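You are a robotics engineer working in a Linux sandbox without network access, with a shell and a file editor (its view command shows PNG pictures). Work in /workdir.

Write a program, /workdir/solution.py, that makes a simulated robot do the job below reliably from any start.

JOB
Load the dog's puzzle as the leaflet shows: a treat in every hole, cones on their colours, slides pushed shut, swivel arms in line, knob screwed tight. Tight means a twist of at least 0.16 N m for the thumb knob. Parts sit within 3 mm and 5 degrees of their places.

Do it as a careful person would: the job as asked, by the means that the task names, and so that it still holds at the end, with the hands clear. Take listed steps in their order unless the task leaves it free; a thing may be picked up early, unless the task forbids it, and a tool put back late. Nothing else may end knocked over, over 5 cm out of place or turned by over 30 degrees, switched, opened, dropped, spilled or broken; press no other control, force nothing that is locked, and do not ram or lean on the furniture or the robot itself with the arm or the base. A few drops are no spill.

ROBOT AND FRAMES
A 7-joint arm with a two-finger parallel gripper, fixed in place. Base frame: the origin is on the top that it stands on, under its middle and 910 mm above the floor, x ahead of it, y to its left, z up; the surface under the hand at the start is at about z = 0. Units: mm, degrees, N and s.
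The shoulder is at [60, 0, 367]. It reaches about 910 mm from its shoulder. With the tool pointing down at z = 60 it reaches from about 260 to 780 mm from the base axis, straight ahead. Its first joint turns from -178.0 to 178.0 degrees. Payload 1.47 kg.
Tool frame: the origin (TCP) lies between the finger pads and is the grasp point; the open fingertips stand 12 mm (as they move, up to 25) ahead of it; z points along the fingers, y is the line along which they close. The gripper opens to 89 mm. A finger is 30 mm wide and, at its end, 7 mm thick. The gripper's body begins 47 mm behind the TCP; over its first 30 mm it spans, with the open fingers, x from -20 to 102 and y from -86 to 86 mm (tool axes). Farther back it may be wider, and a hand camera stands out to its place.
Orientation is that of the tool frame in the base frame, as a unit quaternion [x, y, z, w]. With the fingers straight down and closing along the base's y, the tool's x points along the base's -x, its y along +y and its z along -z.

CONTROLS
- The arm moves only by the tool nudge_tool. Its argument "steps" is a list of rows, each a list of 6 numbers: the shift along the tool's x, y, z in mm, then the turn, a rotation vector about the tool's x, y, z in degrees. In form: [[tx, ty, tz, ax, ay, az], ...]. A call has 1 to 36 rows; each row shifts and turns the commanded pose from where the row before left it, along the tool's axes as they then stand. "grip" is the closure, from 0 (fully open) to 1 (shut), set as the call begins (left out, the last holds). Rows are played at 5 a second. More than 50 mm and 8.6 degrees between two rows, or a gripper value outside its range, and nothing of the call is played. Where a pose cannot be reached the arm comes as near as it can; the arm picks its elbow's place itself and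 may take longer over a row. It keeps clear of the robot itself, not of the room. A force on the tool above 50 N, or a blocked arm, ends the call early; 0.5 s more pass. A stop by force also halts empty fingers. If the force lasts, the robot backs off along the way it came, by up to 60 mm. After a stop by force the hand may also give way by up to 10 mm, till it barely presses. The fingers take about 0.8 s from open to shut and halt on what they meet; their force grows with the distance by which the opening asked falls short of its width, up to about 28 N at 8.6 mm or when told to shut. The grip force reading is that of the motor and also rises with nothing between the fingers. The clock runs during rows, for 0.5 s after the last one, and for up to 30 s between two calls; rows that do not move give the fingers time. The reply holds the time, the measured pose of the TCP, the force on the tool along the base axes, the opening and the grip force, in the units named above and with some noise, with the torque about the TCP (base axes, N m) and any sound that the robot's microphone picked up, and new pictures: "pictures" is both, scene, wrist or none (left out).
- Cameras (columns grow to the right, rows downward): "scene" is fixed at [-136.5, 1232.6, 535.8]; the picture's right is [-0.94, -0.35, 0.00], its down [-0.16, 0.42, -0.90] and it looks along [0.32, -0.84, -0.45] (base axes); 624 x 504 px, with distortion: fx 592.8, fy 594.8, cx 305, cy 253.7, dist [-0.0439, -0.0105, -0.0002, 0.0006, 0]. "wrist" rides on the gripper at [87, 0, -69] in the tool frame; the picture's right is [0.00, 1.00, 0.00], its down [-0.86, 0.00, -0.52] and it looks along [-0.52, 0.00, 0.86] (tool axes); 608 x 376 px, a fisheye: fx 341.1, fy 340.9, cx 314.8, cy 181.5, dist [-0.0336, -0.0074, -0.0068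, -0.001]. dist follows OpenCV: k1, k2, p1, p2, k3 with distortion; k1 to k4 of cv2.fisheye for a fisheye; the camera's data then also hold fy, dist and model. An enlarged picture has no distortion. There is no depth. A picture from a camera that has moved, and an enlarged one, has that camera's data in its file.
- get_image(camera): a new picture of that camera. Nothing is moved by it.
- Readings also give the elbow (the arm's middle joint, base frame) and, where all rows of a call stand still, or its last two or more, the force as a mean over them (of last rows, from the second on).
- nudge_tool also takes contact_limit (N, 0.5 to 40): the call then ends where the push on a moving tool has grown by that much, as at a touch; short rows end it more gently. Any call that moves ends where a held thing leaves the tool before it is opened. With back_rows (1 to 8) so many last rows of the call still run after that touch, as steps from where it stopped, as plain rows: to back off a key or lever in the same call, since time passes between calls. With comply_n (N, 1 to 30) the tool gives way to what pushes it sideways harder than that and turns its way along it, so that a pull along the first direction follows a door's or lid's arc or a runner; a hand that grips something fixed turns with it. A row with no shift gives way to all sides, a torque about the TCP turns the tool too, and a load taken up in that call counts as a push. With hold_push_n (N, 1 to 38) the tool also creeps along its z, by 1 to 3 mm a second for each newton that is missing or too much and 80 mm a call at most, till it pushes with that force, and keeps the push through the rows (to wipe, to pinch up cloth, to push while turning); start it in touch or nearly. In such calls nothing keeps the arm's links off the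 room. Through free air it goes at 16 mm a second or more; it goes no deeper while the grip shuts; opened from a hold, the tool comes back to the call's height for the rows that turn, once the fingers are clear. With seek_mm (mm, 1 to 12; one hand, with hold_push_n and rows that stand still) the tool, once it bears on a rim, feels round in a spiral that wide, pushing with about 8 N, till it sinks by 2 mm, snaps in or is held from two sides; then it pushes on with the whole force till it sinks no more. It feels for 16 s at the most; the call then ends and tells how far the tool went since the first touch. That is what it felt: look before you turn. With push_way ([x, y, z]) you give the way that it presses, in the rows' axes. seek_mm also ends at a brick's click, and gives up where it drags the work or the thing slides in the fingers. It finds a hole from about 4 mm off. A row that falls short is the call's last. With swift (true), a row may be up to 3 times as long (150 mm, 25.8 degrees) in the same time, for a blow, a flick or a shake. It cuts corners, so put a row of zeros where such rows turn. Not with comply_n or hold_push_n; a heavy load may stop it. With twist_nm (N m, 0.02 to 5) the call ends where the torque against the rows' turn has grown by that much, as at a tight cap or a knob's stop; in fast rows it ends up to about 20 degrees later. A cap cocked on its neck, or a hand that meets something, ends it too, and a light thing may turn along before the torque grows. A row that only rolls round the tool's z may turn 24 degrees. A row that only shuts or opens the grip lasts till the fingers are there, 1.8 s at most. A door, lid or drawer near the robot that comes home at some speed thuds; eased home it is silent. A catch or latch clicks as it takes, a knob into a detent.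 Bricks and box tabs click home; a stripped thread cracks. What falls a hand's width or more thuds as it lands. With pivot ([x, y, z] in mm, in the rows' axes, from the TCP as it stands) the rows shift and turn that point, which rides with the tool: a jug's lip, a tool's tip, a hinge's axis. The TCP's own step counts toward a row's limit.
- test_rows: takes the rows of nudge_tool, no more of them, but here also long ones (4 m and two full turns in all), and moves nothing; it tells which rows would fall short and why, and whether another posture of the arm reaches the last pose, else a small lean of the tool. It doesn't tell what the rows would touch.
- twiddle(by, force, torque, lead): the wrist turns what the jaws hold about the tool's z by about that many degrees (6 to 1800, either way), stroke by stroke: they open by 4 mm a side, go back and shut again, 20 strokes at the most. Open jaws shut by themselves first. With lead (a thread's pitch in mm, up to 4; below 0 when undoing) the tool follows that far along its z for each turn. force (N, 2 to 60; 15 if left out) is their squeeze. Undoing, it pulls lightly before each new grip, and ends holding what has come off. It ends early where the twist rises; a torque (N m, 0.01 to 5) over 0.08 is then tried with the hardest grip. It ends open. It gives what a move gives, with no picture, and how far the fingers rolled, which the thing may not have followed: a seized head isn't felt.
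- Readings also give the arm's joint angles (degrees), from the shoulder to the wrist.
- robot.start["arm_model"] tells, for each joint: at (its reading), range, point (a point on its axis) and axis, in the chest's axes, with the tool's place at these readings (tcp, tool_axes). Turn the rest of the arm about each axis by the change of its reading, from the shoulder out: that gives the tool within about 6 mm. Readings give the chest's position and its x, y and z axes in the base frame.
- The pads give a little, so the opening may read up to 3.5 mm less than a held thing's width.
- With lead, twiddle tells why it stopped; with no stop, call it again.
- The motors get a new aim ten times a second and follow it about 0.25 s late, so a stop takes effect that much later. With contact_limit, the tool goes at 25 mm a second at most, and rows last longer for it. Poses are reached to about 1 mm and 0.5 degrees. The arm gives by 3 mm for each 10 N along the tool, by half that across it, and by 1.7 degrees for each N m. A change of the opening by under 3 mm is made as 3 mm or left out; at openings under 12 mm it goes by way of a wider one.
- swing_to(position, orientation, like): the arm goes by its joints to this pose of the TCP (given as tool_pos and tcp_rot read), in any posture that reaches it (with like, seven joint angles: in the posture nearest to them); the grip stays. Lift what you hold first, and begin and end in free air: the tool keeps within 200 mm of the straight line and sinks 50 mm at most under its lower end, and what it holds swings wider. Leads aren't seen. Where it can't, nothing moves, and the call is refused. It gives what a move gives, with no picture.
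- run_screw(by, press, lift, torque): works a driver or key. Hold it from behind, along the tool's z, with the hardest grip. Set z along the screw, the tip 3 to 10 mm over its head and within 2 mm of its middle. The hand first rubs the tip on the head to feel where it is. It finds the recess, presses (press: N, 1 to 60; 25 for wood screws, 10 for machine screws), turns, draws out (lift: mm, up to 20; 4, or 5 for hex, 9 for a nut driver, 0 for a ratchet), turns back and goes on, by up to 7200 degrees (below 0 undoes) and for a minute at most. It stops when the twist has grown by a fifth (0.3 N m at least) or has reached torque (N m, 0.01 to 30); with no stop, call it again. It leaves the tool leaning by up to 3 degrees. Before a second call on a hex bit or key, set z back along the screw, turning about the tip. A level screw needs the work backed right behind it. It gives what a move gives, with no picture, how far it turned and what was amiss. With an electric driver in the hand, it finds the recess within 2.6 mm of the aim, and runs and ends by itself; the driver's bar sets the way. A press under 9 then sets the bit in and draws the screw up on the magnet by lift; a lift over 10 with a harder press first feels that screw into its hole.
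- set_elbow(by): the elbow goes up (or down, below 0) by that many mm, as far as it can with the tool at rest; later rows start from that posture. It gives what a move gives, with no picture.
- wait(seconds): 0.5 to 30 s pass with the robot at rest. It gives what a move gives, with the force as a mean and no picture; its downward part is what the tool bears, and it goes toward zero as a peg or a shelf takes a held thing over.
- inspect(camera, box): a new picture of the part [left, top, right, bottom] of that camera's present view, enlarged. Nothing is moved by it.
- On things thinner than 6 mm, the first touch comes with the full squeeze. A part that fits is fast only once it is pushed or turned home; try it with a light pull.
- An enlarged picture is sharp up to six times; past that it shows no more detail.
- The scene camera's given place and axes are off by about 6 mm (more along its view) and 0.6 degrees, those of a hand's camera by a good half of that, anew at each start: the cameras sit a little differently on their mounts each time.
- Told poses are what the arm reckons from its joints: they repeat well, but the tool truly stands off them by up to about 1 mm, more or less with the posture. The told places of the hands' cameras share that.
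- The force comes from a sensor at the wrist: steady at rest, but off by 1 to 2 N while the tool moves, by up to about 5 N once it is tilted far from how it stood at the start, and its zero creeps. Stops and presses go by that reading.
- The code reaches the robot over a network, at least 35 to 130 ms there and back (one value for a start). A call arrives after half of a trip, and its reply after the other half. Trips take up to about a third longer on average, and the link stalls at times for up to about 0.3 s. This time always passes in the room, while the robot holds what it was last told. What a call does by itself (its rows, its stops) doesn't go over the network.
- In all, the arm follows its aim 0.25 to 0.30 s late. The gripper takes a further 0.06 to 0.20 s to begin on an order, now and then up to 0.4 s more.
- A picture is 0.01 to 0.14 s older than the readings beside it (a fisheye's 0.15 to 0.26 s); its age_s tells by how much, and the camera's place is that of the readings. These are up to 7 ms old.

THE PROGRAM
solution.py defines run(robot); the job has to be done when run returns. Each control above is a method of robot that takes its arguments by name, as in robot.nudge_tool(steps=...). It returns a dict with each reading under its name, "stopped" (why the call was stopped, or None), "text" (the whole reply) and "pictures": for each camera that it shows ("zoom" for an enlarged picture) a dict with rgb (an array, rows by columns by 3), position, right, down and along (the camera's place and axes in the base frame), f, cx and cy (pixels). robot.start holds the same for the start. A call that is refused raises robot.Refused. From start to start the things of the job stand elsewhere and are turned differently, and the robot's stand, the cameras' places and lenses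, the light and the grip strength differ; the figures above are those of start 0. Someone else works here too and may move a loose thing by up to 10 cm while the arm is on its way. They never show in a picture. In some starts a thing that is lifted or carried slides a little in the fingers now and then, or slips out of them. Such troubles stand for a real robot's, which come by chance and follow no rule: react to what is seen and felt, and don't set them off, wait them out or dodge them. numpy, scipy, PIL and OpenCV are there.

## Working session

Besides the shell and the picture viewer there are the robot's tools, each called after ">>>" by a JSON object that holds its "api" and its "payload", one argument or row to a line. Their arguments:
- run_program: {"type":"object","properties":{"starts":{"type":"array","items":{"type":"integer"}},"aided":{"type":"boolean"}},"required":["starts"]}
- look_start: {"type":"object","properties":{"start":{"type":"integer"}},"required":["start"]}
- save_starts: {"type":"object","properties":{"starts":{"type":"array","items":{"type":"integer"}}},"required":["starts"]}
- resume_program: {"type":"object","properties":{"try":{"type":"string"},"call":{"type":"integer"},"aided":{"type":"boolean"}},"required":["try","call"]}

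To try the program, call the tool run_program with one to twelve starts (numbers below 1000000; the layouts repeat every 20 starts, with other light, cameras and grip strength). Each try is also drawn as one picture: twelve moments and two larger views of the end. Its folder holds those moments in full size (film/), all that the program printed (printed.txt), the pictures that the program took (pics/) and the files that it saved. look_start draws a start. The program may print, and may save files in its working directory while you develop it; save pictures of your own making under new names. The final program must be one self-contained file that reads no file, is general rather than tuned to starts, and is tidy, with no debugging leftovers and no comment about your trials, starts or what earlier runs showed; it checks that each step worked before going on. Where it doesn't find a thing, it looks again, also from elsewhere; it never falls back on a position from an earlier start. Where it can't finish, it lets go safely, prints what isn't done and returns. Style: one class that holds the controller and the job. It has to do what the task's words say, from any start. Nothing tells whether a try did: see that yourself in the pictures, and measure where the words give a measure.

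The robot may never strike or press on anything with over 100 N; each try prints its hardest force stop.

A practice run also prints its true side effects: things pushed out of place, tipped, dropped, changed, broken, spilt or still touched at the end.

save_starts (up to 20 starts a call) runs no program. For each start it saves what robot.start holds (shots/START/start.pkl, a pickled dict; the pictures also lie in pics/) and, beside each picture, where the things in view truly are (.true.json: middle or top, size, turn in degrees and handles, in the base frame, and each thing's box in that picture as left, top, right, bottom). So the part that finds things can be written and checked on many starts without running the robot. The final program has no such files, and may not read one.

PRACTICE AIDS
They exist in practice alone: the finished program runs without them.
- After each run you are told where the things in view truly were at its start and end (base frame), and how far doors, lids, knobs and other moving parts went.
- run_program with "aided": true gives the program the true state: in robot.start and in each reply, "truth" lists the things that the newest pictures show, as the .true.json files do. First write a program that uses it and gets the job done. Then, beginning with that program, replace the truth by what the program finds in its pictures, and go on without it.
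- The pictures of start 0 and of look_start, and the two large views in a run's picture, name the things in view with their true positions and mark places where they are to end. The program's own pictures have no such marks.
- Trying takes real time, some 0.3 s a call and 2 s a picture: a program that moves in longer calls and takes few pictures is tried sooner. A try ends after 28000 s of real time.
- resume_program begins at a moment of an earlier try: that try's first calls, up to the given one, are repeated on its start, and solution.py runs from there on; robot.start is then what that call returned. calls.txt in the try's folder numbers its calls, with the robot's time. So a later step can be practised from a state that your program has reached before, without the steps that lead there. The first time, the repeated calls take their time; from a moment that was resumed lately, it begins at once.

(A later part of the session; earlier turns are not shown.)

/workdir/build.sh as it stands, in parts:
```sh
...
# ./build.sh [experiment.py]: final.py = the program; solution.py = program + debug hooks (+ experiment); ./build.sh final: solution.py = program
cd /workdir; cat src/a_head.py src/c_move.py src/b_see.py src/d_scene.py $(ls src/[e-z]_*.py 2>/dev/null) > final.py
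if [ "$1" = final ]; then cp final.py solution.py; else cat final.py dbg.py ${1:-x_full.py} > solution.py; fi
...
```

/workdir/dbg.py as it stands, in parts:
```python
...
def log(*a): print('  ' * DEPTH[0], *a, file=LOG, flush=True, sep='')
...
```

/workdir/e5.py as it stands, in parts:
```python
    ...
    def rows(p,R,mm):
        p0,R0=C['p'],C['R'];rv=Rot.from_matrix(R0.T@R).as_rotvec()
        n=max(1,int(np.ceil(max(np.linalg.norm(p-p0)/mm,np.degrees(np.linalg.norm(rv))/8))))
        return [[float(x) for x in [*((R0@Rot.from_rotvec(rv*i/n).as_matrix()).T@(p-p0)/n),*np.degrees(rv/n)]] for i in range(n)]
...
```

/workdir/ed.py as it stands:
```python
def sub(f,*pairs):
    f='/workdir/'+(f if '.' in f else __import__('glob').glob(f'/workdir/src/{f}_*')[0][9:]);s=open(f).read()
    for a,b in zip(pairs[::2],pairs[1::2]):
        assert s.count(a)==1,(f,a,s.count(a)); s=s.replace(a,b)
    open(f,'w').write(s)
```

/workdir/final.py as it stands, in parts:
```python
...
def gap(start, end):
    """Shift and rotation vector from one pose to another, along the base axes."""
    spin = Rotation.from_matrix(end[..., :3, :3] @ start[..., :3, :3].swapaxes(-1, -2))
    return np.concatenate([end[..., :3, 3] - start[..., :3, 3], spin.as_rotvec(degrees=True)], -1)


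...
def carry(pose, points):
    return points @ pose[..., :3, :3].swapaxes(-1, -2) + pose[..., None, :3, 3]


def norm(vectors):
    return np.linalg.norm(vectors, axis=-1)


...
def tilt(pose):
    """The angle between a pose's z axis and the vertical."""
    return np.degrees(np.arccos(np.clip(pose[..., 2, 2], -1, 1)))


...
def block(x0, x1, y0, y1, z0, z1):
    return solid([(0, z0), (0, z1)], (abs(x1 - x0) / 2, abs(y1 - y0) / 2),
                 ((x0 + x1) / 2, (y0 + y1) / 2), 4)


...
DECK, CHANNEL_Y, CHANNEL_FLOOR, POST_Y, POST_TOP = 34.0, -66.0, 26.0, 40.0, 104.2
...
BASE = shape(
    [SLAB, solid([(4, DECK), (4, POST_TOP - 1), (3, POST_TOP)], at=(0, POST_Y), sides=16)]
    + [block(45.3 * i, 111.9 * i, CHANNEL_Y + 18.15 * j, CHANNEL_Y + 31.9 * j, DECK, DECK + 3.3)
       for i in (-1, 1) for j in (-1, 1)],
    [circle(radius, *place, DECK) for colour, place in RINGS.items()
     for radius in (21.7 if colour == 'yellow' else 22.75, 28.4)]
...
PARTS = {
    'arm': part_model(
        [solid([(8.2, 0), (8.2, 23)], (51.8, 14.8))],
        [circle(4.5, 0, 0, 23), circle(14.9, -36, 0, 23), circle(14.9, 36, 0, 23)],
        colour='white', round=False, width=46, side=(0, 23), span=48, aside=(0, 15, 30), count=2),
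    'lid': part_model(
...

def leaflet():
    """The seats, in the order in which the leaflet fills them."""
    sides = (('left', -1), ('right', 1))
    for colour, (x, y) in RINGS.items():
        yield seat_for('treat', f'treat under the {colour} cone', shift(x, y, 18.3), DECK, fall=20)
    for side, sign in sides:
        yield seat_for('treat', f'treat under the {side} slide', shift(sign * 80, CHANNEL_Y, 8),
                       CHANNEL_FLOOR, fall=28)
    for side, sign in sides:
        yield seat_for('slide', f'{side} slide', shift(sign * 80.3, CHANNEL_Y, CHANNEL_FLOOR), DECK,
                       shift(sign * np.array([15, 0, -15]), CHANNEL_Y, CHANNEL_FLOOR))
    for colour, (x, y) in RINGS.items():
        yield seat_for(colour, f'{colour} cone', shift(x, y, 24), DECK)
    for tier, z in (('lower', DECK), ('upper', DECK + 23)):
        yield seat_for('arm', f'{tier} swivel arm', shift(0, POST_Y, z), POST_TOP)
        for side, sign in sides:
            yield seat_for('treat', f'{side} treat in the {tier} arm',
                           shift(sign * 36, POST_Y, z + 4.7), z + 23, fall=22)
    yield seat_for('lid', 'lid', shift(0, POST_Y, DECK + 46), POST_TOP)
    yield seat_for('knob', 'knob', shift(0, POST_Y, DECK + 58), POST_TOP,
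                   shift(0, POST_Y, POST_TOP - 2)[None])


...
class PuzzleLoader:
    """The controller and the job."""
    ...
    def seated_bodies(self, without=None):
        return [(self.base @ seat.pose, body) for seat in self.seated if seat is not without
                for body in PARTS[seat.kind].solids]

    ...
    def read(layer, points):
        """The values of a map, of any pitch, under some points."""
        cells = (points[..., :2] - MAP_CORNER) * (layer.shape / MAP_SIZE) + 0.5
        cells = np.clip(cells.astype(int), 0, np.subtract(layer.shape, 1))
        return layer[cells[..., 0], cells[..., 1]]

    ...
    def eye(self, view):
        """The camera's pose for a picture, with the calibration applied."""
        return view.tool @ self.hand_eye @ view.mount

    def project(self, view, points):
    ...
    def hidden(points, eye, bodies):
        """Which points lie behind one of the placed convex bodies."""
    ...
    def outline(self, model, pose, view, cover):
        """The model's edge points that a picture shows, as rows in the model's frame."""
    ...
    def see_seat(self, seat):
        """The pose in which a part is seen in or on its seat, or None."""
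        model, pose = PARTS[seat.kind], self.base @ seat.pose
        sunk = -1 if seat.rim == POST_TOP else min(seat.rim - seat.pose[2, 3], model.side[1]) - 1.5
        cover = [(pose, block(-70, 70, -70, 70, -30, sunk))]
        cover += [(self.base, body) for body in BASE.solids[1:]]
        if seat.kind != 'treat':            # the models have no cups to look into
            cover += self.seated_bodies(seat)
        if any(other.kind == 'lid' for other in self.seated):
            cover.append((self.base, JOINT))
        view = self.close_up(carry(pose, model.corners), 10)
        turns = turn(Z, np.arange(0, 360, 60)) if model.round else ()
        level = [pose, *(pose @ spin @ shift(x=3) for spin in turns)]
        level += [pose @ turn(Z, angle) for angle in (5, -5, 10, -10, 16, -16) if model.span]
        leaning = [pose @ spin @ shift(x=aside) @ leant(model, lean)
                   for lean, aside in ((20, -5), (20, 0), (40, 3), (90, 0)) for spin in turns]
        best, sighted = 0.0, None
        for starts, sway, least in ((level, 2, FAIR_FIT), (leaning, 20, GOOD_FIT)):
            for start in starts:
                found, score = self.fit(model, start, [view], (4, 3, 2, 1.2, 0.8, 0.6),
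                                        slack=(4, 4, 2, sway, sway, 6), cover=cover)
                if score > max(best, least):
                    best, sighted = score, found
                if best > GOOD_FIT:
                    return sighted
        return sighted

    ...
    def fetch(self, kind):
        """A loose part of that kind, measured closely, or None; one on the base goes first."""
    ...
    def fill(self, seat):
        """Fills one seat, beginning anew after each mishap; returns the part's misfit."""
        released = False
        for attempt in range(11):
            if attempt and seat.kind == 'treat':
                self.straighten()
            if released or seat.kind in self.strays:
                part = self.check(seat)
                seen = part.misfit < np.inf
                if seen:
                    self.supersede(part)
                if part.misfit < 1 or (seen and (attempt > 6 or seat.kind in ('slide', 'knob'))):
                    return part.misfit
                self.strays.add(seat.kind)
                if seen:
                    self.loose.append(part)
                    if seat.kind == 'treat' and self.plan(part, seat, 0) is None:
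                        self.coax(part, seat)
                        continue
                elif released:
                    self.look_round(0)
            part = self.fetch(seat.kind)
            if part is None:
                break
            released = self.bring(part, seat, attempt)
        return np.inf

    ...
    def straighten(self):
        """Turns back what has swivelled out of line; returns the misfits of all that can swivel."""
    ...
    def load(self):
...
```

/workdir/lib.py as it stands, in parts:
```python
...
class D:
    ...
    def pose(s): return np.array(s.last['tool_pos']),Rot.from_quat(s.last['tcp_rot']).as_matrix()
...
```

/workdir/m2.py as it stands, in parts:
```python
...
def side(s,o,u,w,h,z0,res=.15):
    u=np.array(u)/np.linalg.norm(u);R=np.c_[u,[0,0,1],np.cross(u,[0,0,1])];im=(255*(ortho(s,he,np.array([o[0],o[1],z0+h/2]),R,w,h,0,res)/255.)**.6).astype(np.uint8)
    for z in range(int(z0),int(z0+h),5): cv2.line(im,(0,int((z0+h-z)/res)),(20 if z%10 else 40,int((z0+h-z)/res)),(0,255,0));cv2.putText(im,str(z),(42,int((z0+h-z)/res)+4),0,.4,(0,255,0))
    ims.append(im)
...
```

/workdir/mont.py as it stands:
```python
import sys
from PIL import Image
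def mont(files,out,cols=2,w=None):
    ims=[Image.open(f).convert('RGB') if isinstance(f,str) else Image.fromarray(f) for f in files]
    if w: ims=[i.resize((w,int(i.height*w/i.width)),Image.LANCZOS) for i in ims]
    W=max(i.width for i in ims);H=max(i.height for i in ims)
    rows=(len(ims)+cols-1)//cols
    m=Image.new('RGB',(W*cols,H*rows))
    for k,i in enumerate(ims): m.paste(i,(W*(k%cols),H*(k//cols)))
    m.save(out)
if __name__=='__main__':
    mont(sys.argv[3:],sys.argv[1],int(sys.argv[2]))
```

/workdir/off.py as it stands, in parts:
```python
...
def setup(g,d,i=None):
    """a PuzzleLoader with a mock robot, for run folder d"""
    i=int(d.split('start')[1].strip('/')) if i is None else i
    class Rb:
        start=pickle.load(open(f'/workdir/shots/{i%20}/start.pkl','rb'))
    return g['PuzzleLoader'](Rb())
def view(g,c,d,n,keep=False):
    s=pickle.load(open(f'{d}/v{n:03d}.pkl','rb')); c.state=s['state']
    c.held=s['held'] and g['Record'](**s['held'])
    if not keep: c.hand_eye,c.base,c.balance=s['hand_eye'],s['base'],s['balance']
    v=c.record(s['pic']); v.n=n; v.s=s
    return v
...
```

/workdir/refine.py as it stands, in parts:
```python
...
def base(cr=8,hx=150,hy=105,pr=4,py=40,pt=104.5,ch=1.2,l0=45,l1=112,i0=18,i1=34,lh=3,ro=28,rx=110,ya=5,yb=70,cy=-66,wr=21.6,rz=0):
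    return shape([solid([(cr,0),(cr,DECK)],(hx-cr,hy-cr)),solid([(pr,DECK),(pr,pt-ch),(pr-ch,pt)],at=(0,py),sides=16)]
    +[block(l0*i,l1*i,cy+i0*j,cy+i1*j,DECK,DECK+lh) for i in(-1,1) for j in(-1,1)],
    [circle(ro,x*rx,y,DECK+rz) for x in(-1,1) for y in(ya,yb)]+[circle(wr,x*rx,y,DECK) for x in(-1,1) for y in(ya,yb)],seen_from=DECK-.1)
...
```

View /workdir/pics/a.png

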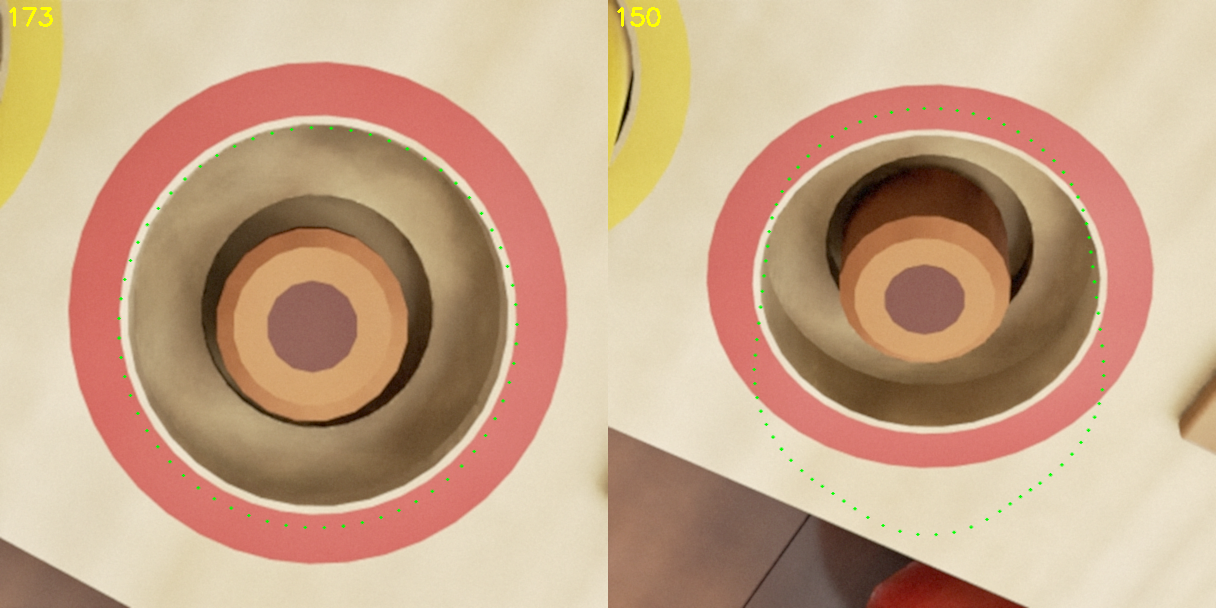

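```bash
cd /workdir && cat src/b_see.py
```

```text
    # ---------------------------------------------------------------- pictures

    def eye(self, view):
        """The camera's pose for a picture, with the calibration applied."""
        return view.tool @ self.hand_eye @ view.mount

    def project(self, view, points):
        eye = self.eye(view)
        local = (points - eye[:3, 3]) @ eye[:3, :3]
        if view.fisheye is None:
            scale = 1 / np.maximum(local[..., 2], 1e-3)
        else:
            off_axis = np.hypot(local[..., 0], local[..., 1]) + 1e-9
            angle = np.arctan2(off_axis, local[..., 2])
            scale = angle * np.polyval(view.fisheye, np.minimum(angle, 1.15) ** 2) / off_axis
        return (view.centre + view.focal * scale[..., None] * local[..., :2]).astype(np.float32)

    def record(self, picture):
        """Keeps a picture together with the state of the hand that took it."""
        camera = shift(*picture['position'])
        camera[:3, :3] = np.c_[picture['right'], picture['down'], picture['along']]
        camera[:3, :3] = Rotation.from_matrix(camera[:3, :3]).as_matrix()
        fisheye = picture.get('model') == 'fisheye'
        tool = self.tool()
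        hand = [(tool, body) for body in self.fingers(self.state['gripper_width']) + PALM[:1]]
        if self.held:
            hand += [(tool @ self.held.offset, body) for body in PARTS[self.held.kind].solids]
        return Record(rgb=picture['rgb'], tool=tool, mount=np.linalg.inv(tool) @ camera,
                      hand=hand, blurs={}, masks=None,
                      centre=np.array([picture['cx'], picture['cy']]),
                      focal=np.array([picture['f'], picture.get('fy', picture['f'])]),
                      fisheye=np.r_[picture['dist'][3::-1], 1] if fisheye else None)

    def settle(self):
        """Lets the arm come to rest; a picture is older than the readings beside it."""
        if self.state is not self.at_rest:
            self.state = self.at_rest = self.robot.wait(seconds=0.6)

    def photo(self):
        self.settle()
        return self.record(self.robot.get_image(camera='wrist')['pictures']['wrist'])

    def close_up(self, points, margin):
        """An enlarged picture of the given points, or the whole view if they are outside it."""
        self.settle()
        self.lens.tool = self.tool()
        pixels = self.project(self.lens, points)
        pad = margin * self.lens.focal[0] / norm(points.mean(0) - self.eye(self.lens)[:3, 3])
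        middle = (pixels.min(0) + pixels.max(0)) / 2
        half = max(np.ptp(pixels, axis=0).max() / 2 + pad, 45)
        low = np.maximum(middle - half, 0)
        high = np.minimum(middle + half, self.lens.rgb.shape[1::-1])
        if min(high - low) < 40:
            return self.photo()
        box = [int(edge) for edge in (*low, *high)]
        return self.record(self.robot.inspect(camera='wrist', box=box)['pictures']['zoom'])

    def silhouette(self, view, bodies, grow=0):
        """The pixels that placed convex bodies cover."""
        mask = np.zeros(view.rgb.shape[:2], np.uint8)
        eye = self.eye(view)
        for pose, body in bodies:
            points = carry(pose, body.edges[:, :3])
            points = points[unit(points - eye[:3, 3]) @ eye[:3, 2] > 0.2]
            if len(points) > 2:
                hull = cv2.convexHull(self.project(view, points).round().astype(np.int32))
                cv2.fillConvexPoly(mask, hull, 1)
        return cv2.dilate(mask, self.disc(grow)) > 0

    @staticmethod
    def disc(radius):
        return cv2.getStructuringElement(cv2.MORPH_ELLIPSE, (2 * radius + 1, 2 * radius + 1))

    def colours(self, view):
        """How much each pixel of a wide picture looks like each material, from 0 to 1.

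        Red minus blue in linear light is the main cue, since glare leaves it unchanged.
        """
        if view.masks is None:
            light = (cv2.GaussianBlur(view.rgb.astype(np.float32), (0, 0), 0.8) / 255) ** 2.2
            red, green, blue = np.moveaxis(light * self.balance + 2e-4, 2, 0)
            hue = (green - blue) / np.maximum(red - blue, 1e-4)
            reddish = (hue > 0) & (hue < 0.42) & (red > 1.35 * green)
            plain = reddish & (red < 0.2) & (red > 0.008)
            if plain.mean() > 0.08:
                self.counter_warmth = np.median((red - blue)[plain])
            warmth, bright = (red - blue) / self.counter_warmth, green / self.counter_warmth
            grey = (red < 1.3 * green) & (green < 1.3 * red) & (green < 1.7 * blue)
            view.masks = {
                'red': (red > 6.5 * green) & (hue < 0.08) & (warmth > 1.5),
                'yellow': (green > 6 * blue) & (hue > 0.4) & (red > green) & (warmth > 3),
                'green': (green > 2.1 * red) & (green > 1.5 * blue),
                'blue': (blue > 2.2 * green) & (green > 1.8 * red),
                'brown': (reddish & (hue > 0.08)) * np.float16(np.clip((warmth - 1.2) / 1.3, 0, 1)),
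                'white': grey & (bright > 4.5),
                'black': (abs(warmth) < 0.4) & (bright < 1.1) & (red < 1.6 * green),
                'wood': (hue > 0.38) & (hue < 0.72) & (red > 2.1 * blue) & (warmth > 3),
                'mat': (green > 1.15 * red) & (abs(blue / green - 1.4) < 0.55) & (warmth < -0.1),
                'counter': reddish & (warmth < 2.5),
            }
            surface = (view.masks['counter'] | view.masks['mat']).astype(np.uint8)
            labels, _ = ndimage.label(cv2.morphologyEx(surface, cv2.MORPH_CLOSE, self.disc(1)))
            area = np.bincount(labels.ravel())[labels]
            view.surface = view.masks['counter'] & (area > 8000) | view.masks['mat'] & (area > 100)
            stand = self.silhouette(view, [(np.eye(4), body) for body in STAND + [PLATE]], 1)
            view.usable = ~self.silhouette(view, view.hand, 8) & ~stand & (view.rgb.max(2) > 0)
        return view.masks

    # ---------------------------------------------------------------- fitting models

    @staticmethod
    def hidden(points, eye, bodies):
        """Which points lie behind one of the placed convex bodies."""
        behind = np.zeros(len(points), bool)
        for pose, body in bodies:
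            normals = body.normals @ pose[:3, :3].T
            depth = body.offsets - 0.3 - (points - pose[:3, 3]) @ normals.T
            rate = (eye - points) @ normals.T + 1e-9
            enter = np.where(rate < 0, depth / rate, 0).max(1)
            behind |= np.maximum(enter, 0) < np.where(rate > 0, depth / rate, 1).min(1)
        return behind

    def outline(self, model, pose, view, cover):
        """The model's edge points that a picture shows, as rows in the model's frame."""
        eye = self.eye(view)[:3, 3]
        edges = model.edges
        toward = unit(carry(np.linalg.inv(pose), eye[None]) - edges[:, :3])
        left, right = (toward * edges[:, 6:9]).sum(1), (toward * edges[:, 9:12]).sum(1)
        # A crease beside a face that is seen edge-on can't be told from the outline behind it.
        edges = edges[(left * right < 0) | ((np.minimum(left, right) > GRAZING) & (edges[:, 13] > 0))]
        points = carry(pose, edges[:, :3])
        pixels = self.project(view, points)
        inside = ((pixels > 4) & (pixels < np.array(view.rgb.shape[1::-1]) - 5)).all(1)
        own = [(pose, body) for body in model.solids] if len(model.solids) > 1 else []
        robot = view.hand + [(np.eye(4), PLATE)]
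        return edges[inside][~self.hidden(points[inside], eye, own + robot + list(cover))]

    @staticmethod
    def blurred(view, level):
        """A picture blurred by some half octaves, and the size of the steps that its grain makes."""
        if level not in view.blurs:
            width = 0.7 * 2 ** (level / 2)
            image = cv2.GaussianBlur(view.rgb + np.float32(2), (0, 0), width)
            span = max(round(2 * width), 1)
            root = np.sqrt(image[::span, ::span])
            view.blurs[level] = image, np.quantile(norm(np.diff(root, axis=0)), 0.3)
        return view.blurs[level]

    def find_edges(self, view, pose, edges, reach):
        """Seeks a colour step across each edge point, within reach mm."""
        points = carry(pose, edges[:, :3])
        sight = points - self.eye(view)[:3, 3]
        run = edges[:, 12:13] * edges[:, 3:6] @ pose[:3, :3].T
        across = np.cross(unit(sight), run)
        length = norm(across)
        across = unit(across)
        pixel = norm(sight).mean() / view.focal[0]
        stride = max(reach / 7, 0.4 * pixel, 0.08)
        blur = max(0, int(round(2 * np.log2(stride / pixel))) + 1)
        image, grain = self.blurred(view, blur)
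        ticks = np.arange(-9, 10) * stride
        probes = points[:, None] + ticks[:, None] * across[:, None]
        profile = np.mean([cv2.remap(image, self.project(view, probes + side * run[:, None]), None,
                                     cv2.INTER_LINEAR, borderMode=cv2.BORDER_REPLICATE)
                           for side in (-0.33, 0, 0.33)], 0)
        profile /= 2 * np.sqrt(profile.mean(1, keepdims=True))     # so that dark edges count too
        change = norm(profile[:, 2:] - profile[:, :-2])
        summit = (change[:, 1:-1] >= change[:, :-2]) & (change[:, 1:-1] > change[:, 2:])
        merit = summit * np.sqrt(change[:, 1:-1]) * np.exp(-(np.arange(-7, 8) / 6.5) ** 2)
        row, best = np.arange(len(points)), merit.argmax(1)
        before, peak, after = change[row, best], change[row, best + 1], change[row, best + 2]
        fraction = 0.5 * (before - after) / np.minimum(before - 2 * peak + after, -1e-6)
        offset = ticks[best + 2] + stride * np.clip(fraction, -0.5, 0.5)
        trust = summit[row, best] * np.clip((peak - 0.04 - 2 * grain) / (0.1 + 2 * grain), 0, 1)
        return Record(points=points, sight=sight, across=across, offset=offset, trust=trust,
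                      length=length, stride=stride, pixel=pixel)

    def fit(self, model, pose, views, reaches=(5, 3, 2, 1.2, 0.8), slack=(9,) * 6, cover=(),
            axes=np.eye(3), calibrate=False):
        """Moves a model until its edges lie on those in the pictures.

        slack is how far the pose may stray, in shifts along and turns about the given axes.
        Each of several pictures may drift a little, as the arm's told poses do.
        Returns the pose and the share of the model's visible edges that were found.
        """
        start, drifts = pose, np.zeros((len(views), 3))
        basis = np.kron(np.eye(2), axes)
        stiffness = np.diag(np.r_[np.zeros(6), ([1 / 64] * 3 + [1] * 3) if calibrate else [1e9] * 6,
                                  np.full(drifts.size, 2 if len(views) > 1 else 1e9)])
        stiffness[:6, :6] = basis @ np.diag(1 / np.square(slack)) @ basis.T
        for reach in (*reaches, None):
            hits, slopes = [], []
            for index, (view, drift) in enumerate(zip(views, drifts)):
                placed = shift(*drift) @ pose
                edges = self.outline(model, placed, view, cover)
                if len(edges) > 5:
                    hit = self.find_edges(view, placed, edges, reach or 1.5)
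                    lever = np.radians(np.cross(hit.points - pose[:3, 3], hit.across))
                    swivel = np.radians(np.cross(hit.points - view.tool[:3, 3], hit.across))
                    hits.append(hit)
                    slopes.append(np.c_[hit.across, lever, -hit.across @ view.tool[:3, :3],
                                        -swivel @ view.tool[:3, :3],
                                        np.kron(np.eye(len(views))[index], hit.across)])
            if not hits:
                return pose, 0.0
            offset, trust, length, stride, pixel = (
                np.concatenate([getattr(hit, name) + 0 * hit.offset for hit in hits])
                for name in ('offset', 'trust', 'length', 'stride', 'pixel'))
            if reach is None:
                found = (length * trust)[abs(offset) < 0.35 + 0.45 * pixel].sum()
                return pose, found / max(length.sum(), LEAST_OUTLINE * len(hits))
            slopes = np.vstack(slopes)
            strayed = np.r_[gap(start, pose), gap(np.eye(4), self.hand_eye) * calibrate, drifts.ravel()]
            change = np.zeros(len(strayed))
            for loose in (6, 3, 2, 1.5):
                miss = (offset - slopes @ change) / (loose * stride)
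                weight = trust * length / 4 / (1 + miss ** 2) ** 2 / (0.04 + 4 * stride ** 2)
                change = np.linalg.solve((slopes.T * weight) @ slopes + stiffness,
                                         (slopes.T * weight) @ offset - stiffness @ strayed)
            pose, drifts = moved(pose, change[:6]), drifts + change[12:].reshape(-1, 3)
            if calibrate:
                self.hand_eye = step(change[6:12]) @ self.hand_eye

    # ---------------------------------------------------------------- maps from above

    @staticmethod
    def grid(pitch, z=0.0):
        """The points of a map of the workspace, rows along x and columns along y."""
        x, y = (corner + np.arange(0, size, pitch) for corner, size in zip(MAP_CORNER, MAP_SIZE))
        return np.stack(np.broadcast_arrays(*map(np.float32, (x[:, None], y, z))), -1)

    def from_above(self, views, layers, z, pitch=2):
        """Blends picture masks at some height over the map, trusting steep views most.

        layers(view) gives the masks and the pixels that count. Returns the maps and their weight.
        """
        points, sums = self.grid(pitch, z), {}
        for view in views:
            masks, valid = layers(view)
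            masks = [(mask * valid).astype(np.float32) for mask in (True, *masks)]
            eye = self.eye(view)[:3, 3]
            span = (eye[:2, None] + np.array([-1.2, 1.2]) * eye[2] - MAP_CORNER[:, None]) / pitch
            window = tuple(slice(max(int(low), 0), max(int(high), 1)) for low, high in span)
            pixels = self.project(view, points[window])
            steepness = unit(eye - points[window])[..., 2] ** 8
            for index, mask in enumerate(masks):
                total = sums.setdefault(index, np.zeros(points.shape[:2], np.float32))
                total[window] += steepness * cv2.remap(mask, pixels, None, cv2.INTER_LINEAR)
        weight, *totals = sums.values()
        return np.array(totals) / (weight + 0.004), weight

    def footprint(self, model, pose, size, corner, pitch, grow=0):
        """The cells of a map that lie under a placed model, widened by grow mm."""
        cells = (carry(pose, model.corners)[:, :2] - corner) / pitch
        mask = np.zeros(size, np.uint8)
        cv2.fillConvexPoly(mask, cv2.convexHull((8 * cells[:, ::-1]).astype(np.int32)), 1, shift=3)
        return cv2.dilate(mask, self.disc(int(round(grow / pitch)))) > 0

    @staticmethod
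    def contours(channels, faint):
        """A map's edges as unit vectors of twice their angle, shorter for steps under faint."""
        along, across = (np.gradient(channels, axis=axis) for axis in (1, 2))
        vectors = np.array([along ** 2 - across ** 2, 2 * along * across]).sum(1)
        return vectors / ((along ** 2 + across ** 2).sum(0) + faint ** 2)

    def matches(self, tint, picture, model, pitch, least):
        """Yields the level poses where maps show the model's colour and outline, best first."""
        half = int((norm(model.corners[:, :2]).max() + 12) / pitch)
        patch = (2 * half + 1,) * 2, -half * pitch, pitch
        rows, columns = np.nonzero(tint > 0.3)
        if len(rows) == 0:
            return
        window = np.s_[max(rows.min() - half, 0):rows.max() + half,
                       max(columns.min() - half, 0):columns.max() + half]
        contours = self.contours(picture[:, window[0], window[1]], 0.3)

        def overlap(layer, kernel):
            return cv2.filter2D(layer, -1, kernel, borderType=cv2.BORDER_CONSTANT)

        best, best_yaw = np.zeros((2,) + tint.shape, np.float32)
        for yaw in [0] if model.round else np.arange(0, 180, 360 / half / 2):
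            inner, near, far = (self.footprint(model, turn(Z, yaw), *patch, grow)
                                for grow in (0, 3, 10))
            inside, around = (overlap(tint[window], cells / cells.sum())
                              for cells in (inner, far & ~near))
            rim = self.contours(cv2.GaussianBlur(inner * 1.0, (0, 0), 0.6)[None], 0.4)
            outlined = sum(map(overlap, contours, rim / np.hypot(*rim).sum()))
            response = (inside - 0.9 * around) / 2 + outlined * np.clip(3 * inside, 0, 1)
            best_yaw[window][response > best[window]] = yaw
            best[window] = np.maximum(best[window], response)
        while best.max() > least:
            cell = np.unravel_index(best.argmax(), best.shape)
            pose = shift(*MAP_CORNER + pitch * np.array(cell)) @ turn(Z, best_yaw[cell])
            yield pose, best[cell]
            best[self.footprint(model, pose, best.shape, MAP_CORNER, pitch, 8)] = 0

    def usable(self, view, points):
        """Which points lie in a wide picture, and not behind the robot."""
        pixels = self.project(view, points)[None]
        return cv2.remap(view.usable.astype(np.uint8), pixels, None, cv2.INTER_NEAREST)[0] > 0

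    def sample(self, views, points):
        """The median colour, in linear light, that pictures show at some points."""
        colours = []
        for view in views:
            seen = cv2.remap(view.rgb, self.project(view, points)[None], None, cv2.INTER_LINEAR)
            colours.append(seen[0, self.usable(view, points)])
        return (np.median(np.vstack(colours + [np.full((1, 3), 128)]), 0) / 255) ** 2.2

    def spot_base(self, views):
        """The rough pose of the base in wide pictures, or None."""
        (wood,), _ = self.from_above(
            views, lambda view: ([self.colours(view)['wood']], view.usable), DECK, 4)
        wood = cv2.morphologyEx(wood, cv2.MORPH_CLOSE, self.disc(9))
        for pose, _ in self.matches(wood, 3 * wood[None], BASE, 4, 0.4):
            def redness(side):
                rings = [circle(25, side * 110, y, DECK)[:, :3] for y in (-70, -5, 5, 70)]
                red, green, _ = self.sample(views, carry(pose, np.vstack(rings)))
                return red / green
            return pose @ turn(Z, 0 if redness(-1) > redness(1) else 180)
        return None
```

```bash
cd /workdir && cat off.py | head -30; cat > t43.py <<'EOF'
from off import *
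import re,sys
exec(open('final.py').read());G=globals()
S={s.name:s for s in leaflet()};rows=[]
for d in sorted(glob.glob('runs/036*')+glob.glob('runs/028*')+glob.glob('runs/026*')+glob.glob('runs/019*')):
    try: L=open(d+'/log.txt').read().split('\n');c=setup(G,d)
    except Exception: continue
    for l in L:
        m=re.search('>check (.*) @',l)
        if m: seat=S[m[1]]
        m=re.search(r'fit see_seat \[v(\d+)\] ([\d.]+)',l)
        if not m: continue
        try: v=view(G,c,d,int(m[1]))
        except Exception: continue
        c.seated=[S[n] for n in v.s['seated']];model=PARTS[seat.kind];pose=c.base@seat.pose
        sunk = -1 if seat.rim == POST_TOP else min(seat.rim - seat.pose[2, 3], model.side[1]) - 1.5
        cover = [(pose, block(-70, 70, -70, 70, -30, sunk))]+[(c.base, body) for body in BASE.solids[1:]]
        if seat.kind != 'treat': cover += c.seated_bodies(seat)
        e=c.outline(model,pose,v,cover)[:,:3]
        if len(e)<6: continue
        pts=carry(pose,e-(e-model.middle)*[.25,.25,0.05])
        pts=pts[~c.hidden(pts,c.eye(v)[:3,3],v.hand+cover)]
        if len(pts)<4: rows.append((d[5:],int(m[1]),seat.name,seat.kind,float(m[2]),np.zeros(3),0));continue
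        px=cv2.remap(cv2.GaussianBlur(v.rgb,(0,0),2),c.project(v,pts)[None],None,cv2.INTER_LINEAR)[0]
        col=(np.median(px,0)/255)**2.2*c.balance
        rows.append((d[5:],int(m[1]),seat.name,seat.kind,float(m[2]),col,len(pts)))
pickle.dump(rows,open('seatcol.pkl','wb'));print(len(rows))
EOF
time python t43.py; cat > t44.py <<'EOF'
import pickle,numpy as np
np.set_printoptions(precision=2,suppress=True,linewidth=200)
R=pickle.load(open('seatcol.pkl','rb'))
for k in 'treat slide blue green yellow red arm lid knob'.split():
    for lab,f in (('hi',lambda s:s>=.8),('mid',lambda s:.6<s<.8),('lo',lambda s:s<=.6)):
        A=np.array([r[5] for r in R if r[3]==k and f(r[4]) and r[6]])
        if not len(A): continue
        A=A+1e-4;rg=np.log2(A[:,0]/A[:,1]);gb=np.log2(A[:,1]/A[:,2]);q=lambda x:np.quantile(x,[0,.05,.5,.95,1])
        print(f'{k:6s} {lab:3s} {len(A):3d} r/g',q(rg),'g/b',q(gb),'G',q(A[:,1])[[0,2,4]])
print([(r[:3]) for r in R if not r[6]][:10],sum(not r[6] for r in R))
EOF
python t44.py
```

```text
import numpy as np,pickle,glob,json,cv2,time
from mont import mont
np.set_printoptions(precision=2,suppress=True,linewidth=200)
def survey(i): return pickle.load(open(glob.glob(f'/workdir/runs/00[56]_start{i}/shots.pkl')[0],'rb'))
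def truth(i): return json.load(open(f'/workdir/shots/{i%20}/pics/000_scene.true.json'))['things']
def load(c,S):
    from scipy.spatial.transform import Rotation
    V=[]
    for s in S:
        c.state={'tool_pos':s['tool'][0],'tcp_rot':Rotation.from_matrix(s['tool'][1]).as_quat(),'gripper_width':s['w']};V.append(c.record(s))
    return V
def draw(c,v,model,pose,cover=(),k=1,col=(0,255,0),im=None):
    if im is None: im=cv2.resize((255*(v.rgb/255.)**.6).astype(np.uint8),None,fx=k,fy=k,interpolation=cv2.INTER_CUBIC)
    e=c.outline(model,pose,v,cover)
    for u in (c.project(v,e[:,:3]@pose[:3,:3].T+pose[:3,3])+.5)*k-.5: cv2.circle(im,(int(u[0]*8),int(u[1]*8)),8,col,-1,cv2.LINE_AA,3)
    return im
def setup(g,d,i=None):
    """a PuzzleLoader with a mock robot, for run folder d"""
    i=int(d.split('start')[1].strip('/')) if i is None else i
    class Rb:
        start=pickle.load(open(f'/workdir/shots/{i%20}/start.pkl','rb'))
    return g['PuzzleLoader'](Rb())
def view(g,c,d,n,keep=False):
    s=pickle.load(open(f'{d}/v{n:03d}.pkl','rb')); c.state=s['state']
    c.held=s['held'] and g['Record'](**s['held'])
    if not keep: c.hand_eye,c.base,c.balance=s['hand_eye'],s['base'],s['balance']
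    v=c.record(s['pic']); v.n=n; v.s=s
    return v
def sheet(name,ims,cols,size=320):
    ims=[cv2.resize(im,(size,int(size*im.shape[0]/im.shape[1])),interpolation=cv2.INTER_AREA) for im in ims]Traceback (most recent call last):
  File "/workdir/t43.py", line 15, in <module>
    c.seated=[S[n] for n in v.s['seated']];model=PARTS[seat.kind];pose=c.base@seat.pose
                                                       ^^^^
NameError: name 'seat' is not defined. Did you mean: 'set'?

real	0m0.278s
user	0m0.439s
sys	0m0.044s
Traceback (most recent call last):
  File "/workdir/t44.py", line 3, in <module>
    R=pickle.load(open('seatcol.pkl','rb'))
                  ~~~~^^^^^^^^^^^^^^^^^^^^
FileNotFoundError: [Errno 2] No such file or directory: 'seatcol.pkl'
```

```bash
cd /workdir && sed -i "s/+glob.glob('runs\/019\*')//" t43.py && time python t43.py; python t44.py
```

```text
709
treat  hi  198 r/g [1.33 1.53 2.01 2.61 3.52] g/b [0.82 1.69 2.1  2.82 3.52] G [0.   0.06 0.24]
treat  mid  27 r/g [0.01 0.03 0.77 2.1  2.41] g/b [0.59 0.61 1.04 2.73 3.08] G [0.   0.04 0.12]
treat  lo  142 r/g [-0.01  0.01  0.11  1.86  2.79] g/b [0.52 0.56 0.71 3.13 3.47] G [0.   0.05 0.18]
slide  hi   64 r/g [0.96 0.97 1.23 1.48 1.63] g/b [1.45 1.49 1.65 2.15 2.29] G [0.03 0.1  0.29]
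slide  mid  12 r/g [0.84 0.85 0.97 1.27 1.28] g/b [1.49 1.49 1.53 1.74 1.74] G [0.12 0.21 0.35]
blue   hi   19 r/g [-3.   -2.79 -1.93 -1.5  -1.5 ] g/b [-2.23 -2.2  -1.7  -1.43 -1.29] G [0.03 0.09 0.19]
blue   mid   1 r/g [0.92 0.92 0.92 0.92 0.92] g/b [1.63 1.63 1.63 1.63 1.63] G [0.1 0.1 0.1]
blue   lo    8 r/g [-1.11 -0.93 -0.11  0.2   0.22] g/b [-1.2  -1.14 -0.66  1.47  1.55] G [0.07 0.23 0.37]
green  hi   19 r/g [-2.66 -2.63 -2.33 -1.93 -1.9 ] g/b [1.69 1.78 2.1  2.43 2.5 ] G [0.04 0.18 0.33]
green  mid   1 r/g [0.98 0.98 0.98 0.98 0.98] g/b [1.72 1.72 1.72 1.72 1.72] G [0.05 0.05 0.05]
green  lo    5 r/g [-1.37 -1.28 -0.77 -0.32 -0.24] g/b [1.32 1.33 1.55 1.64 1.65] G [0.31 0.33 0.41]
yellow hi   19 r/g [0.32 0.32 0.61 0.93 0.94] g/b [3.53 3.69 4.4  5.42 5.69] G [0.11 0.42 0.59]
red    hi   19 r/g [0.87 2.16 4.05 5.17 5.22] g/b [0.15 0.32 0.68 1.38 1.56] G [0.   0.02 0.14]
red    lo    3 r/g [1.59 1.63 1.93 2.   2.01] g/b [0.53 0.58 1.03 1.1  1.11] G [0.17 0.19 0.25]
arm    hi   84 r/g [-0.15 -0.08  0.01  0.17  0.31] g/b [0.06 0.08 0.28 0.58 0.81] G [0.22 0.62 0.96]
arm    mid  10 r/g [-0.02 -0.02  0.09  0.22  0.25] g/b [0.21 0.24 0.44 0.64 0.68] G [0.19 0.48 0.64]
arm    lo    6 r/g [0.04 0.04 0.13 0.29 0.34] g/b [0.3  0.31 0.4  0.76 0.85] G [0.51 0.68 0.93]
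lid    hi   35 r/g [0.98 1.01 1.15 1.41 1.46] g/b [1.19 1.26 1.53 1.84 1.95] G [0.04 0.12 0.24]
knob   hi   17 r/g [-0.33 -0.32 -0.13 -0.02  0.01] g/b [-0.18 -0.16 -0.01  0.11  0.14] G [0.01 0.03 0.1 ]
[('026_start12', 230, 'lower swivel arm'), ('026_start12', 232, 'upper swivel arm'), ('026_start14', 227, 'lower swivel arm'), ('026_start14', 229, 'upper swivel arm'), ('026_start8', 265, 'lower swivel arm'), ('028_start30', 220, 'lower swivel arm'), ('028_start33', 364, 'lower swivel arm'), ('028_start33', 366, 'upper swivel arm'), ('028_start37', 471, 'lower swivel arm'), ('036_start40', 208, 'lower swivel arm')] 20
real	0m4.411s
user	0m4.030s
sys	0m0.217s
```

```bash
cd /workdir && cat > t44.py <<'EOF'
import pickle,numpy as np
R=pickle.load(open('seatcol.pkl','rb'))
def f(r):
    A=r[5]+1e-4;return np.log2(A[0]/A[1]),np.log2(A[1]/A[2]),A[1]
sh=lambda n:n.replace('treat ','').replace('under the ','').replace('in the ','')
for r in R:
    if not r[6]: continue
    rg,gb,g=f(r)
    if (r[3]=='treat' and ((r[4]>=.8 and (rg<1.5 or gb<1.5 or g<.004)) or (.6<r[4]<.8) or (r[4]<=.6 and rg>1.1))) or (r[3]=='red' and rg<3.3):
        print(r[0].replace('start',''),r[1],sh(r[2]),r[4],f'{rg:.2f} {gb:.2f} {g:.3f}',end=' | ')
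EOF
python t44.py
```

```text
026_12 78 right slide 0.96 2.01 1.47 0.024 | 026_3 84 right slide 0.82 3.36 2.48 0.001 | 026_4 163 left lower arm 0.73 1.81 1.91 0.098 | 026_8 219 left upper arm 0.74 2.10 2.30 0.056 | 028_21 48 yellow cone 0.9 1.45 1.86 0.235 | 028_21 58 red cone 0.9 1.36 1.84 0.239 | 028_25 62 red cone 0.87 1.48 1.75 0.161 | 028_25 146 red cone 0.86 3.13 0.34 0.050 | 028_25 165 left lower arm 0.77 1.87 1.75 0.058 | 028_25 215 right upper arm 0.91 2.08 1.00 0.024 | 028_30 78 right slide 0.91 3.52 2.20 0.002 | 028_33 109 left slide 0.49 1.93 3.09 0.002 | 028_33 111 left slide 0.52 1.78 3.26 0.003 | 028_33 113 left slide 0.54 1.60 3.15 0.004 | 028_33 125 right slide 0.46 1.71 3.13 0.003 | 028_33 127 right slide 0.58 1.86 3.08 0.002 | 028_33 129 right slide 0.48 1.38 3.00 0.004 | 028_33 136 right slide 0.67 1.91 3.08 0.002 | 028_33 138 right slide 0.57 1.77 3.21 0.003 | 028_33 140 right slide 0.53 1.59 3.08 0.002 | 028_33 269 left lower arm 0.7 0.15 0.86 0.022 | 028_33 283 left lower arm 0.79 2.10 2.38 0.050 | 028_33 312 left upper arm 0.65 0.20 1.04 0.010 | 028_33 316 left upper arm 0.62 0.14 0.85 0.032 | 028_35 27 blue cone 0.62 0.77 1.43 0.123 | 028_35 63 green cone 0.63 0.76 1.43 0.113 | 028_35 99 red cone 0.63 0.79 1.39 0.111 | 028_35 111 left slide 0.58 1.87 3.08 0.002 | 028_35 113 left slide 0.62 1.48 2.78 0.004 | 028_35 115 left slide 0.5 1.40 3.12 0.004 | 028_35 127 right slide 0.6 1.78 2.85 0.003 | 028_35 129 right slide 0.53 1.54 3.47 0.004 | 028_35 131 right slide 0.47 1.12 2.00 0.011 | 028_35 139 right slide 0.74 2.41 2.62 0.010 | 028_35 218 left lower arm 0.66 0.04 0.64 0.028 | 028_35 259 left upper arm 0.69 0.09 0.64 0.028 | 028_35 263 left upper arm 0.62 0.07 0.59 0.040 | 028_35 275 right upper arm 0.62 0.11 0.64 0.042 | 028_37 82 yellow cone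 0.87 1.40 1.79 0.126 | 028_37 98 red cone 0.89 1.33 1.77 0.157 | 028_37 100 left slide 0.49 1.85 2.54 0.001 | 028_37 102 left slide 0.43 1.68 2.91 0.002 | 028_37 104 left slide 0.56 1.68 3.19 0.003 | 028_37 116 right slide 0.52 1.68 2.80 0.001 | 028_37 118 right slide 0.52 1.58 2.83 0.003 | 028_37 194 red cone 0.82 2.93 0.51 0.043 | 028_37 298 right lower arm 0.71 1.75 1.88 0.084 | 028_37 309 left upper arm 0.67 0.14 0.78 0.015 | 028_37 359 left upper arm 0.75 1.94 1.10 0.032 | 028_37 371 right upper arm 0.73 0.01 0.63 0.042 | 028_37 421 right upper arm 0.62 0.02 0.61 0.089 | 028_37 435 right upper arm 0.61 0.08 0.69 0.042 | 028_37 445 right upper arm 0.61 0.06 0.63 0.042 | 028_39 63 red cone 0.91 1.45 1.88 0.191 | 028_39 256 left upper arm 0.73 1.96 0.79 0.028 | 028_39 258 left upper arm 0.69 1.68 0.74 0.040 | 028_39 260 left upper arm 0.87 1.75 1.14 0.053 | 036_42 211 left upper arm 0.92 1.90 0.96 0.043 | 036_42 225 right upper arm 0.86 2.01 0.82 0.050 | 036_46 59 red cone 0.95 1.49 1.96 0.212 | 036_46 146 red cone 0.57 2.01 1.11 0.192 | 036_46 148 red cone 0.44 1.59 0.53 0.249 | 036_46 150 red cone 0.52 1.93 1.03 0.174 | 036_46 173 red cone 1.0 0.87 1.56 0.139 | 036_47 66 left slide 0.54 2.66 1.13 0.000 | 036_47 68 left slide 0.58 2.50 2.18 0.001 | 036_47 70 left slide 0.43 1.88 3.23 0.002 | 036_47 94 right slide 0.47 2.62 1.86 0.001 | 036_47 96 right slide 0.52 2.79 1.69 0.001 | 036_47 98 right slide 0.48 1.70 3.19 0.003 | 036_56 182 right lower arm 0.79 1.87 2.20 0.066 | 036_58 49 yellow cone 0.91 1.49 2.06 0.154 | 036_58 147 red cone 0.89 2.30 0.50 0.092 | 036_58 220 right upper arm 0.96 1.67 1.42 0.068 | 
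```

```bash
cd /workdir && python - <<'EOF'
import pickle,numpy as np
R=pickle.load(open('seatcol.pkl','rb'))
print([(r[0],r[1],r[2][:5],r[4]) for r in R if r[3]=='slide' and r[4]<.8])
print([(r[0],r[1],r[2][:5],r[4]) for r in R if r[3] in('arm','lid','knob') and r[4]<.8])
EOF
grep -h -A8 ">check left slide" runs/028_start33/log.txt | grep -v see_base | cut -c1-150 | head -12
```

```text
[('026_start12', 88, 'left ', 0.74), ('026_start12', 90, 'left ', 0.77), ('026_start14', 93, 'left ', 0.71), ('026_start14', 95, 'left ', 0.69), ('028_start21', 88, 'left ', 0.76), ('028_start21', 90, 'left ', 0.76), ('028_start25', 92, 'left ', 0.72), ('028_start25', 94, 'left ', 0.72), ('036_start42', 95, 'left ', 0.75), ('036_start42', 97, 'left ', 0.75), ('036_start56', 91, 'left ', 0.72), ('036_start56', 93, 'left ', 0.72)]
[('026_start12', 224, 'lower', 0.58), ('026_start12', 226, 'lower', 0.59), ('026_start12', 228, 'lower', 0.59), ('026_start12', 230, 'lower', 0.69), ('026_start14', 231, 'upper', 0.77), ('026_start3', 251, 'lower', 0.78), ('026_start3', 253, 'upper', 0.75), ('026_start4', 224, 'lower', 0.76), ('026_start4', 226, 'upper', 0.7), ('028_start37', 475, 'upper', 0.79), ('028_start39', 220, 'upper', 0.4), ('028_start39', 222, 'upper', 0.32), ('028_start39', 224, 'upper', 0.4), ('036_start42', 205, 'lower', 0.67), ('036_start46', 241, 'lower', 0.68), ('036_start46', 267, 'upper', 0.72), ('036_start56', 201, 'lower', 0.69), ('036_start56', 203, 'upper', 0.72), ('036_start58', 216, 'lower', 0.68)]
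      >check left slide @901.4 #543
        fit see_seat [v178] 0.89 n1 first 0.89 [ 0.8  0.7 -0.4  0.1 -0.   0. ]
      <check -> {kind=slide pose=<[205.9 180.6  25.3] y-87.6 t0.2> merit=2.00 misfit=0.43} (0.1)
    <push_shut -> None (7.6)
  <place -> None (8.1)
  >check left slide @902.7 #546
    fit see_seat [v180] 0.81 n1 first 0.81 [ 1.   0.6 -0.5  0.1 -0.3 -0. ]
  <check -> {kind=slide pose=<[206.1 180.6  25.2] y-87.6 t0.4> merit=2.00 misfit=0.48} (0.1)
<fill -> 0.48 (21.1)
>fill right slide @902.7 #548
  >study {kind=slide pose=<[ 484.5 -224.1   -0.9] y7.5 t0.3> merit=1.40} @902.7 #548
    measure {kind=slide pose=<[ 484.5 -224.1   -0.9] y7.5 t0.3> merit=1.40} [v182,v184] -> 0.91 (0.2)
```

```bash
cd /workdir && cat > e17.py <<'EOF'
from ed import sub
sub('a_head.py' if 0 else 'a', '''def leaflet():''', '''# Weights of red, green and blue whose sum is positive on a part, but not on its empty seat.
TINTS = {'treat': (1, -2.15, 0), 'slide': (1, -1.65, 0), 'lid': (1, -1.55, 0), 'arm': (0, -1, 2),
         'knob': (-1, 1.4, 0), 'blue': (0, -1.5, 1), 'green': (-2, 1, 0), 'yellow': (0, 1, -7),
         'red': (1, -3, 0)}


def leaflet():''')
sub('b', '''    @staticmethod
    def blurred(view, level):''', '''    def likeness(self, kind, pose, view, cover):
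        """1 if a picture shows a part's colour inside its outline, 0 if not; less than 1 if dark."""
        model = PARTS[kind]
        points = self.outline(model, pose, view, cover)[:, :3]
        points = carry(pose, points - (points - model.middle) * [0.25, 0.25, 0.05])
        points = points[~self.hidden(points, self.eye(view)[:3, 3], view.hand + cover)]
        if len(points) < 4:
            return 1.0
        seen = cv2.remap(self.blurred(view, 3)[0], self.project(view, points)[None], None,
                         cv2.INTER_LINEAR)[0]
        colour = (np.median(seen, 0) / 255) ** 2.2 * self.balance
        return (colour @ TINTS[kind] > 0) * (0.85 if colour.max() < 0.025 else 1.0)

    @staticmethod
    def blurred(view, level):''')
sub('f', '''                                        slack=(4, 4, 2, sway, sway, 6), cover=cover)
''', '''                                        slack=(4, 4, 2, sway, sway, 6), cover=cover)
                score *= self.likeness(seat.kind, found, view, cover)
''', '''            if attempt and seat.kind == 'treat':
                self.straighten()
''', '', '''            part = self.fetch(seat.kind)
            if part is None:
                break
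''', '''            if attempt and seat.kind == 'treat':
                self.straighten()
            part = self.fetch(seat.kind)
            if part is None:
                break
''')
EOF
python e17.py && ./build.sh && cat > t45.py <<'EOF'
from off import *
import re,sys,collections
exec(open('final.py').read());G=globals()
S={s.name:s for s in leaflet()};SL=list(S.values());res=collections.Counter();out=[]
lk=PuzzleLoader.likeness
def both(c,seat,v):
    c.close_up=lambda *a:v;r=[]
    for f in (lambda *a:1.0,lk):
        PuzzleLoader.likeness=f;p=c.see_seat(seat)
        if p is None: r.append('-');continue
        off=gap(c.base@seat.pose,p);m=PARTS[seat.kind];play=(5.5,4,10) if seat.kind=='treat' else (2.5,2.5,3.5)
        r.append('ok' if max(np.divide((norm(off[:2]),abs(off[2]),tilt(p) if m.round else norm(off[3:])),play))<1 else 'off')
    return tuple(r)
for d in sorted(glob.glob('runs/036*')+glob.glob('runs/028*')+glob.glob('runs/026*')):
    try: L=open(d+'/log.txt').read().split('\n');c=setup(G,d)
    except Exception: continue
    for l in L:
        m=re.search('>check (.*) @',l)
        if m: seat=S[m[1]]
        m=re.search(r'fit see_seat \[v(\d+)\] ([\d.]+)',l)
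        if not m or float(m[2])<.58: continue
        try: v=view(G,c,d,int(m[1]))
        except Exception: continue
        c.seated=[S[n] for n in v.s['seated']];r=both(c,seat,v);res[seat.kind,r]+=1
        if r[0]!=r[1]: out.append(f"{d[5:].replace('start','')}:{m[1]} s{SL.index(seat) if 0 else list(S).index(seat.name)} {m[2]} {r[0]}>{r[1]}")
print(sorted(res.items()));print(' | '.join(out))
EOF
time python t45.py
```

```text
[(('arm', ('off', 'off')), 6), (('arm', ('ok', 'ok')), 115), (('blue', ('off', '-')), 1), (('blue', ('ok', 'ok')), 19), (('green', ('off', '-')), 1), (('green', ('ok', 'ok')), 19), (('knob', ('ok', 'ok')), 17), (('lid', ('off', 'off')), 1), (('lid', ('ok', 'ok')), 34), (('red', ('ok', '-')), 1), (('red', ('ok', 'ok')), 18), (('slide', ('ok', 'ok')), 76), (('treat', ('-', '-')), 36), (('treat', ('off', 'off')), 21), (('treat', ('ok', 'ok')), 187), (('yellow', ('ok', 'ok')), 19)]
028_21:139 s8 0.73 off>- | 028_39:152 s9 0.67 off>- | 036_46:173 s11 1.00 ok>-
real	1m6.078s
user	1m5.928s
sys	0m0.288s
```

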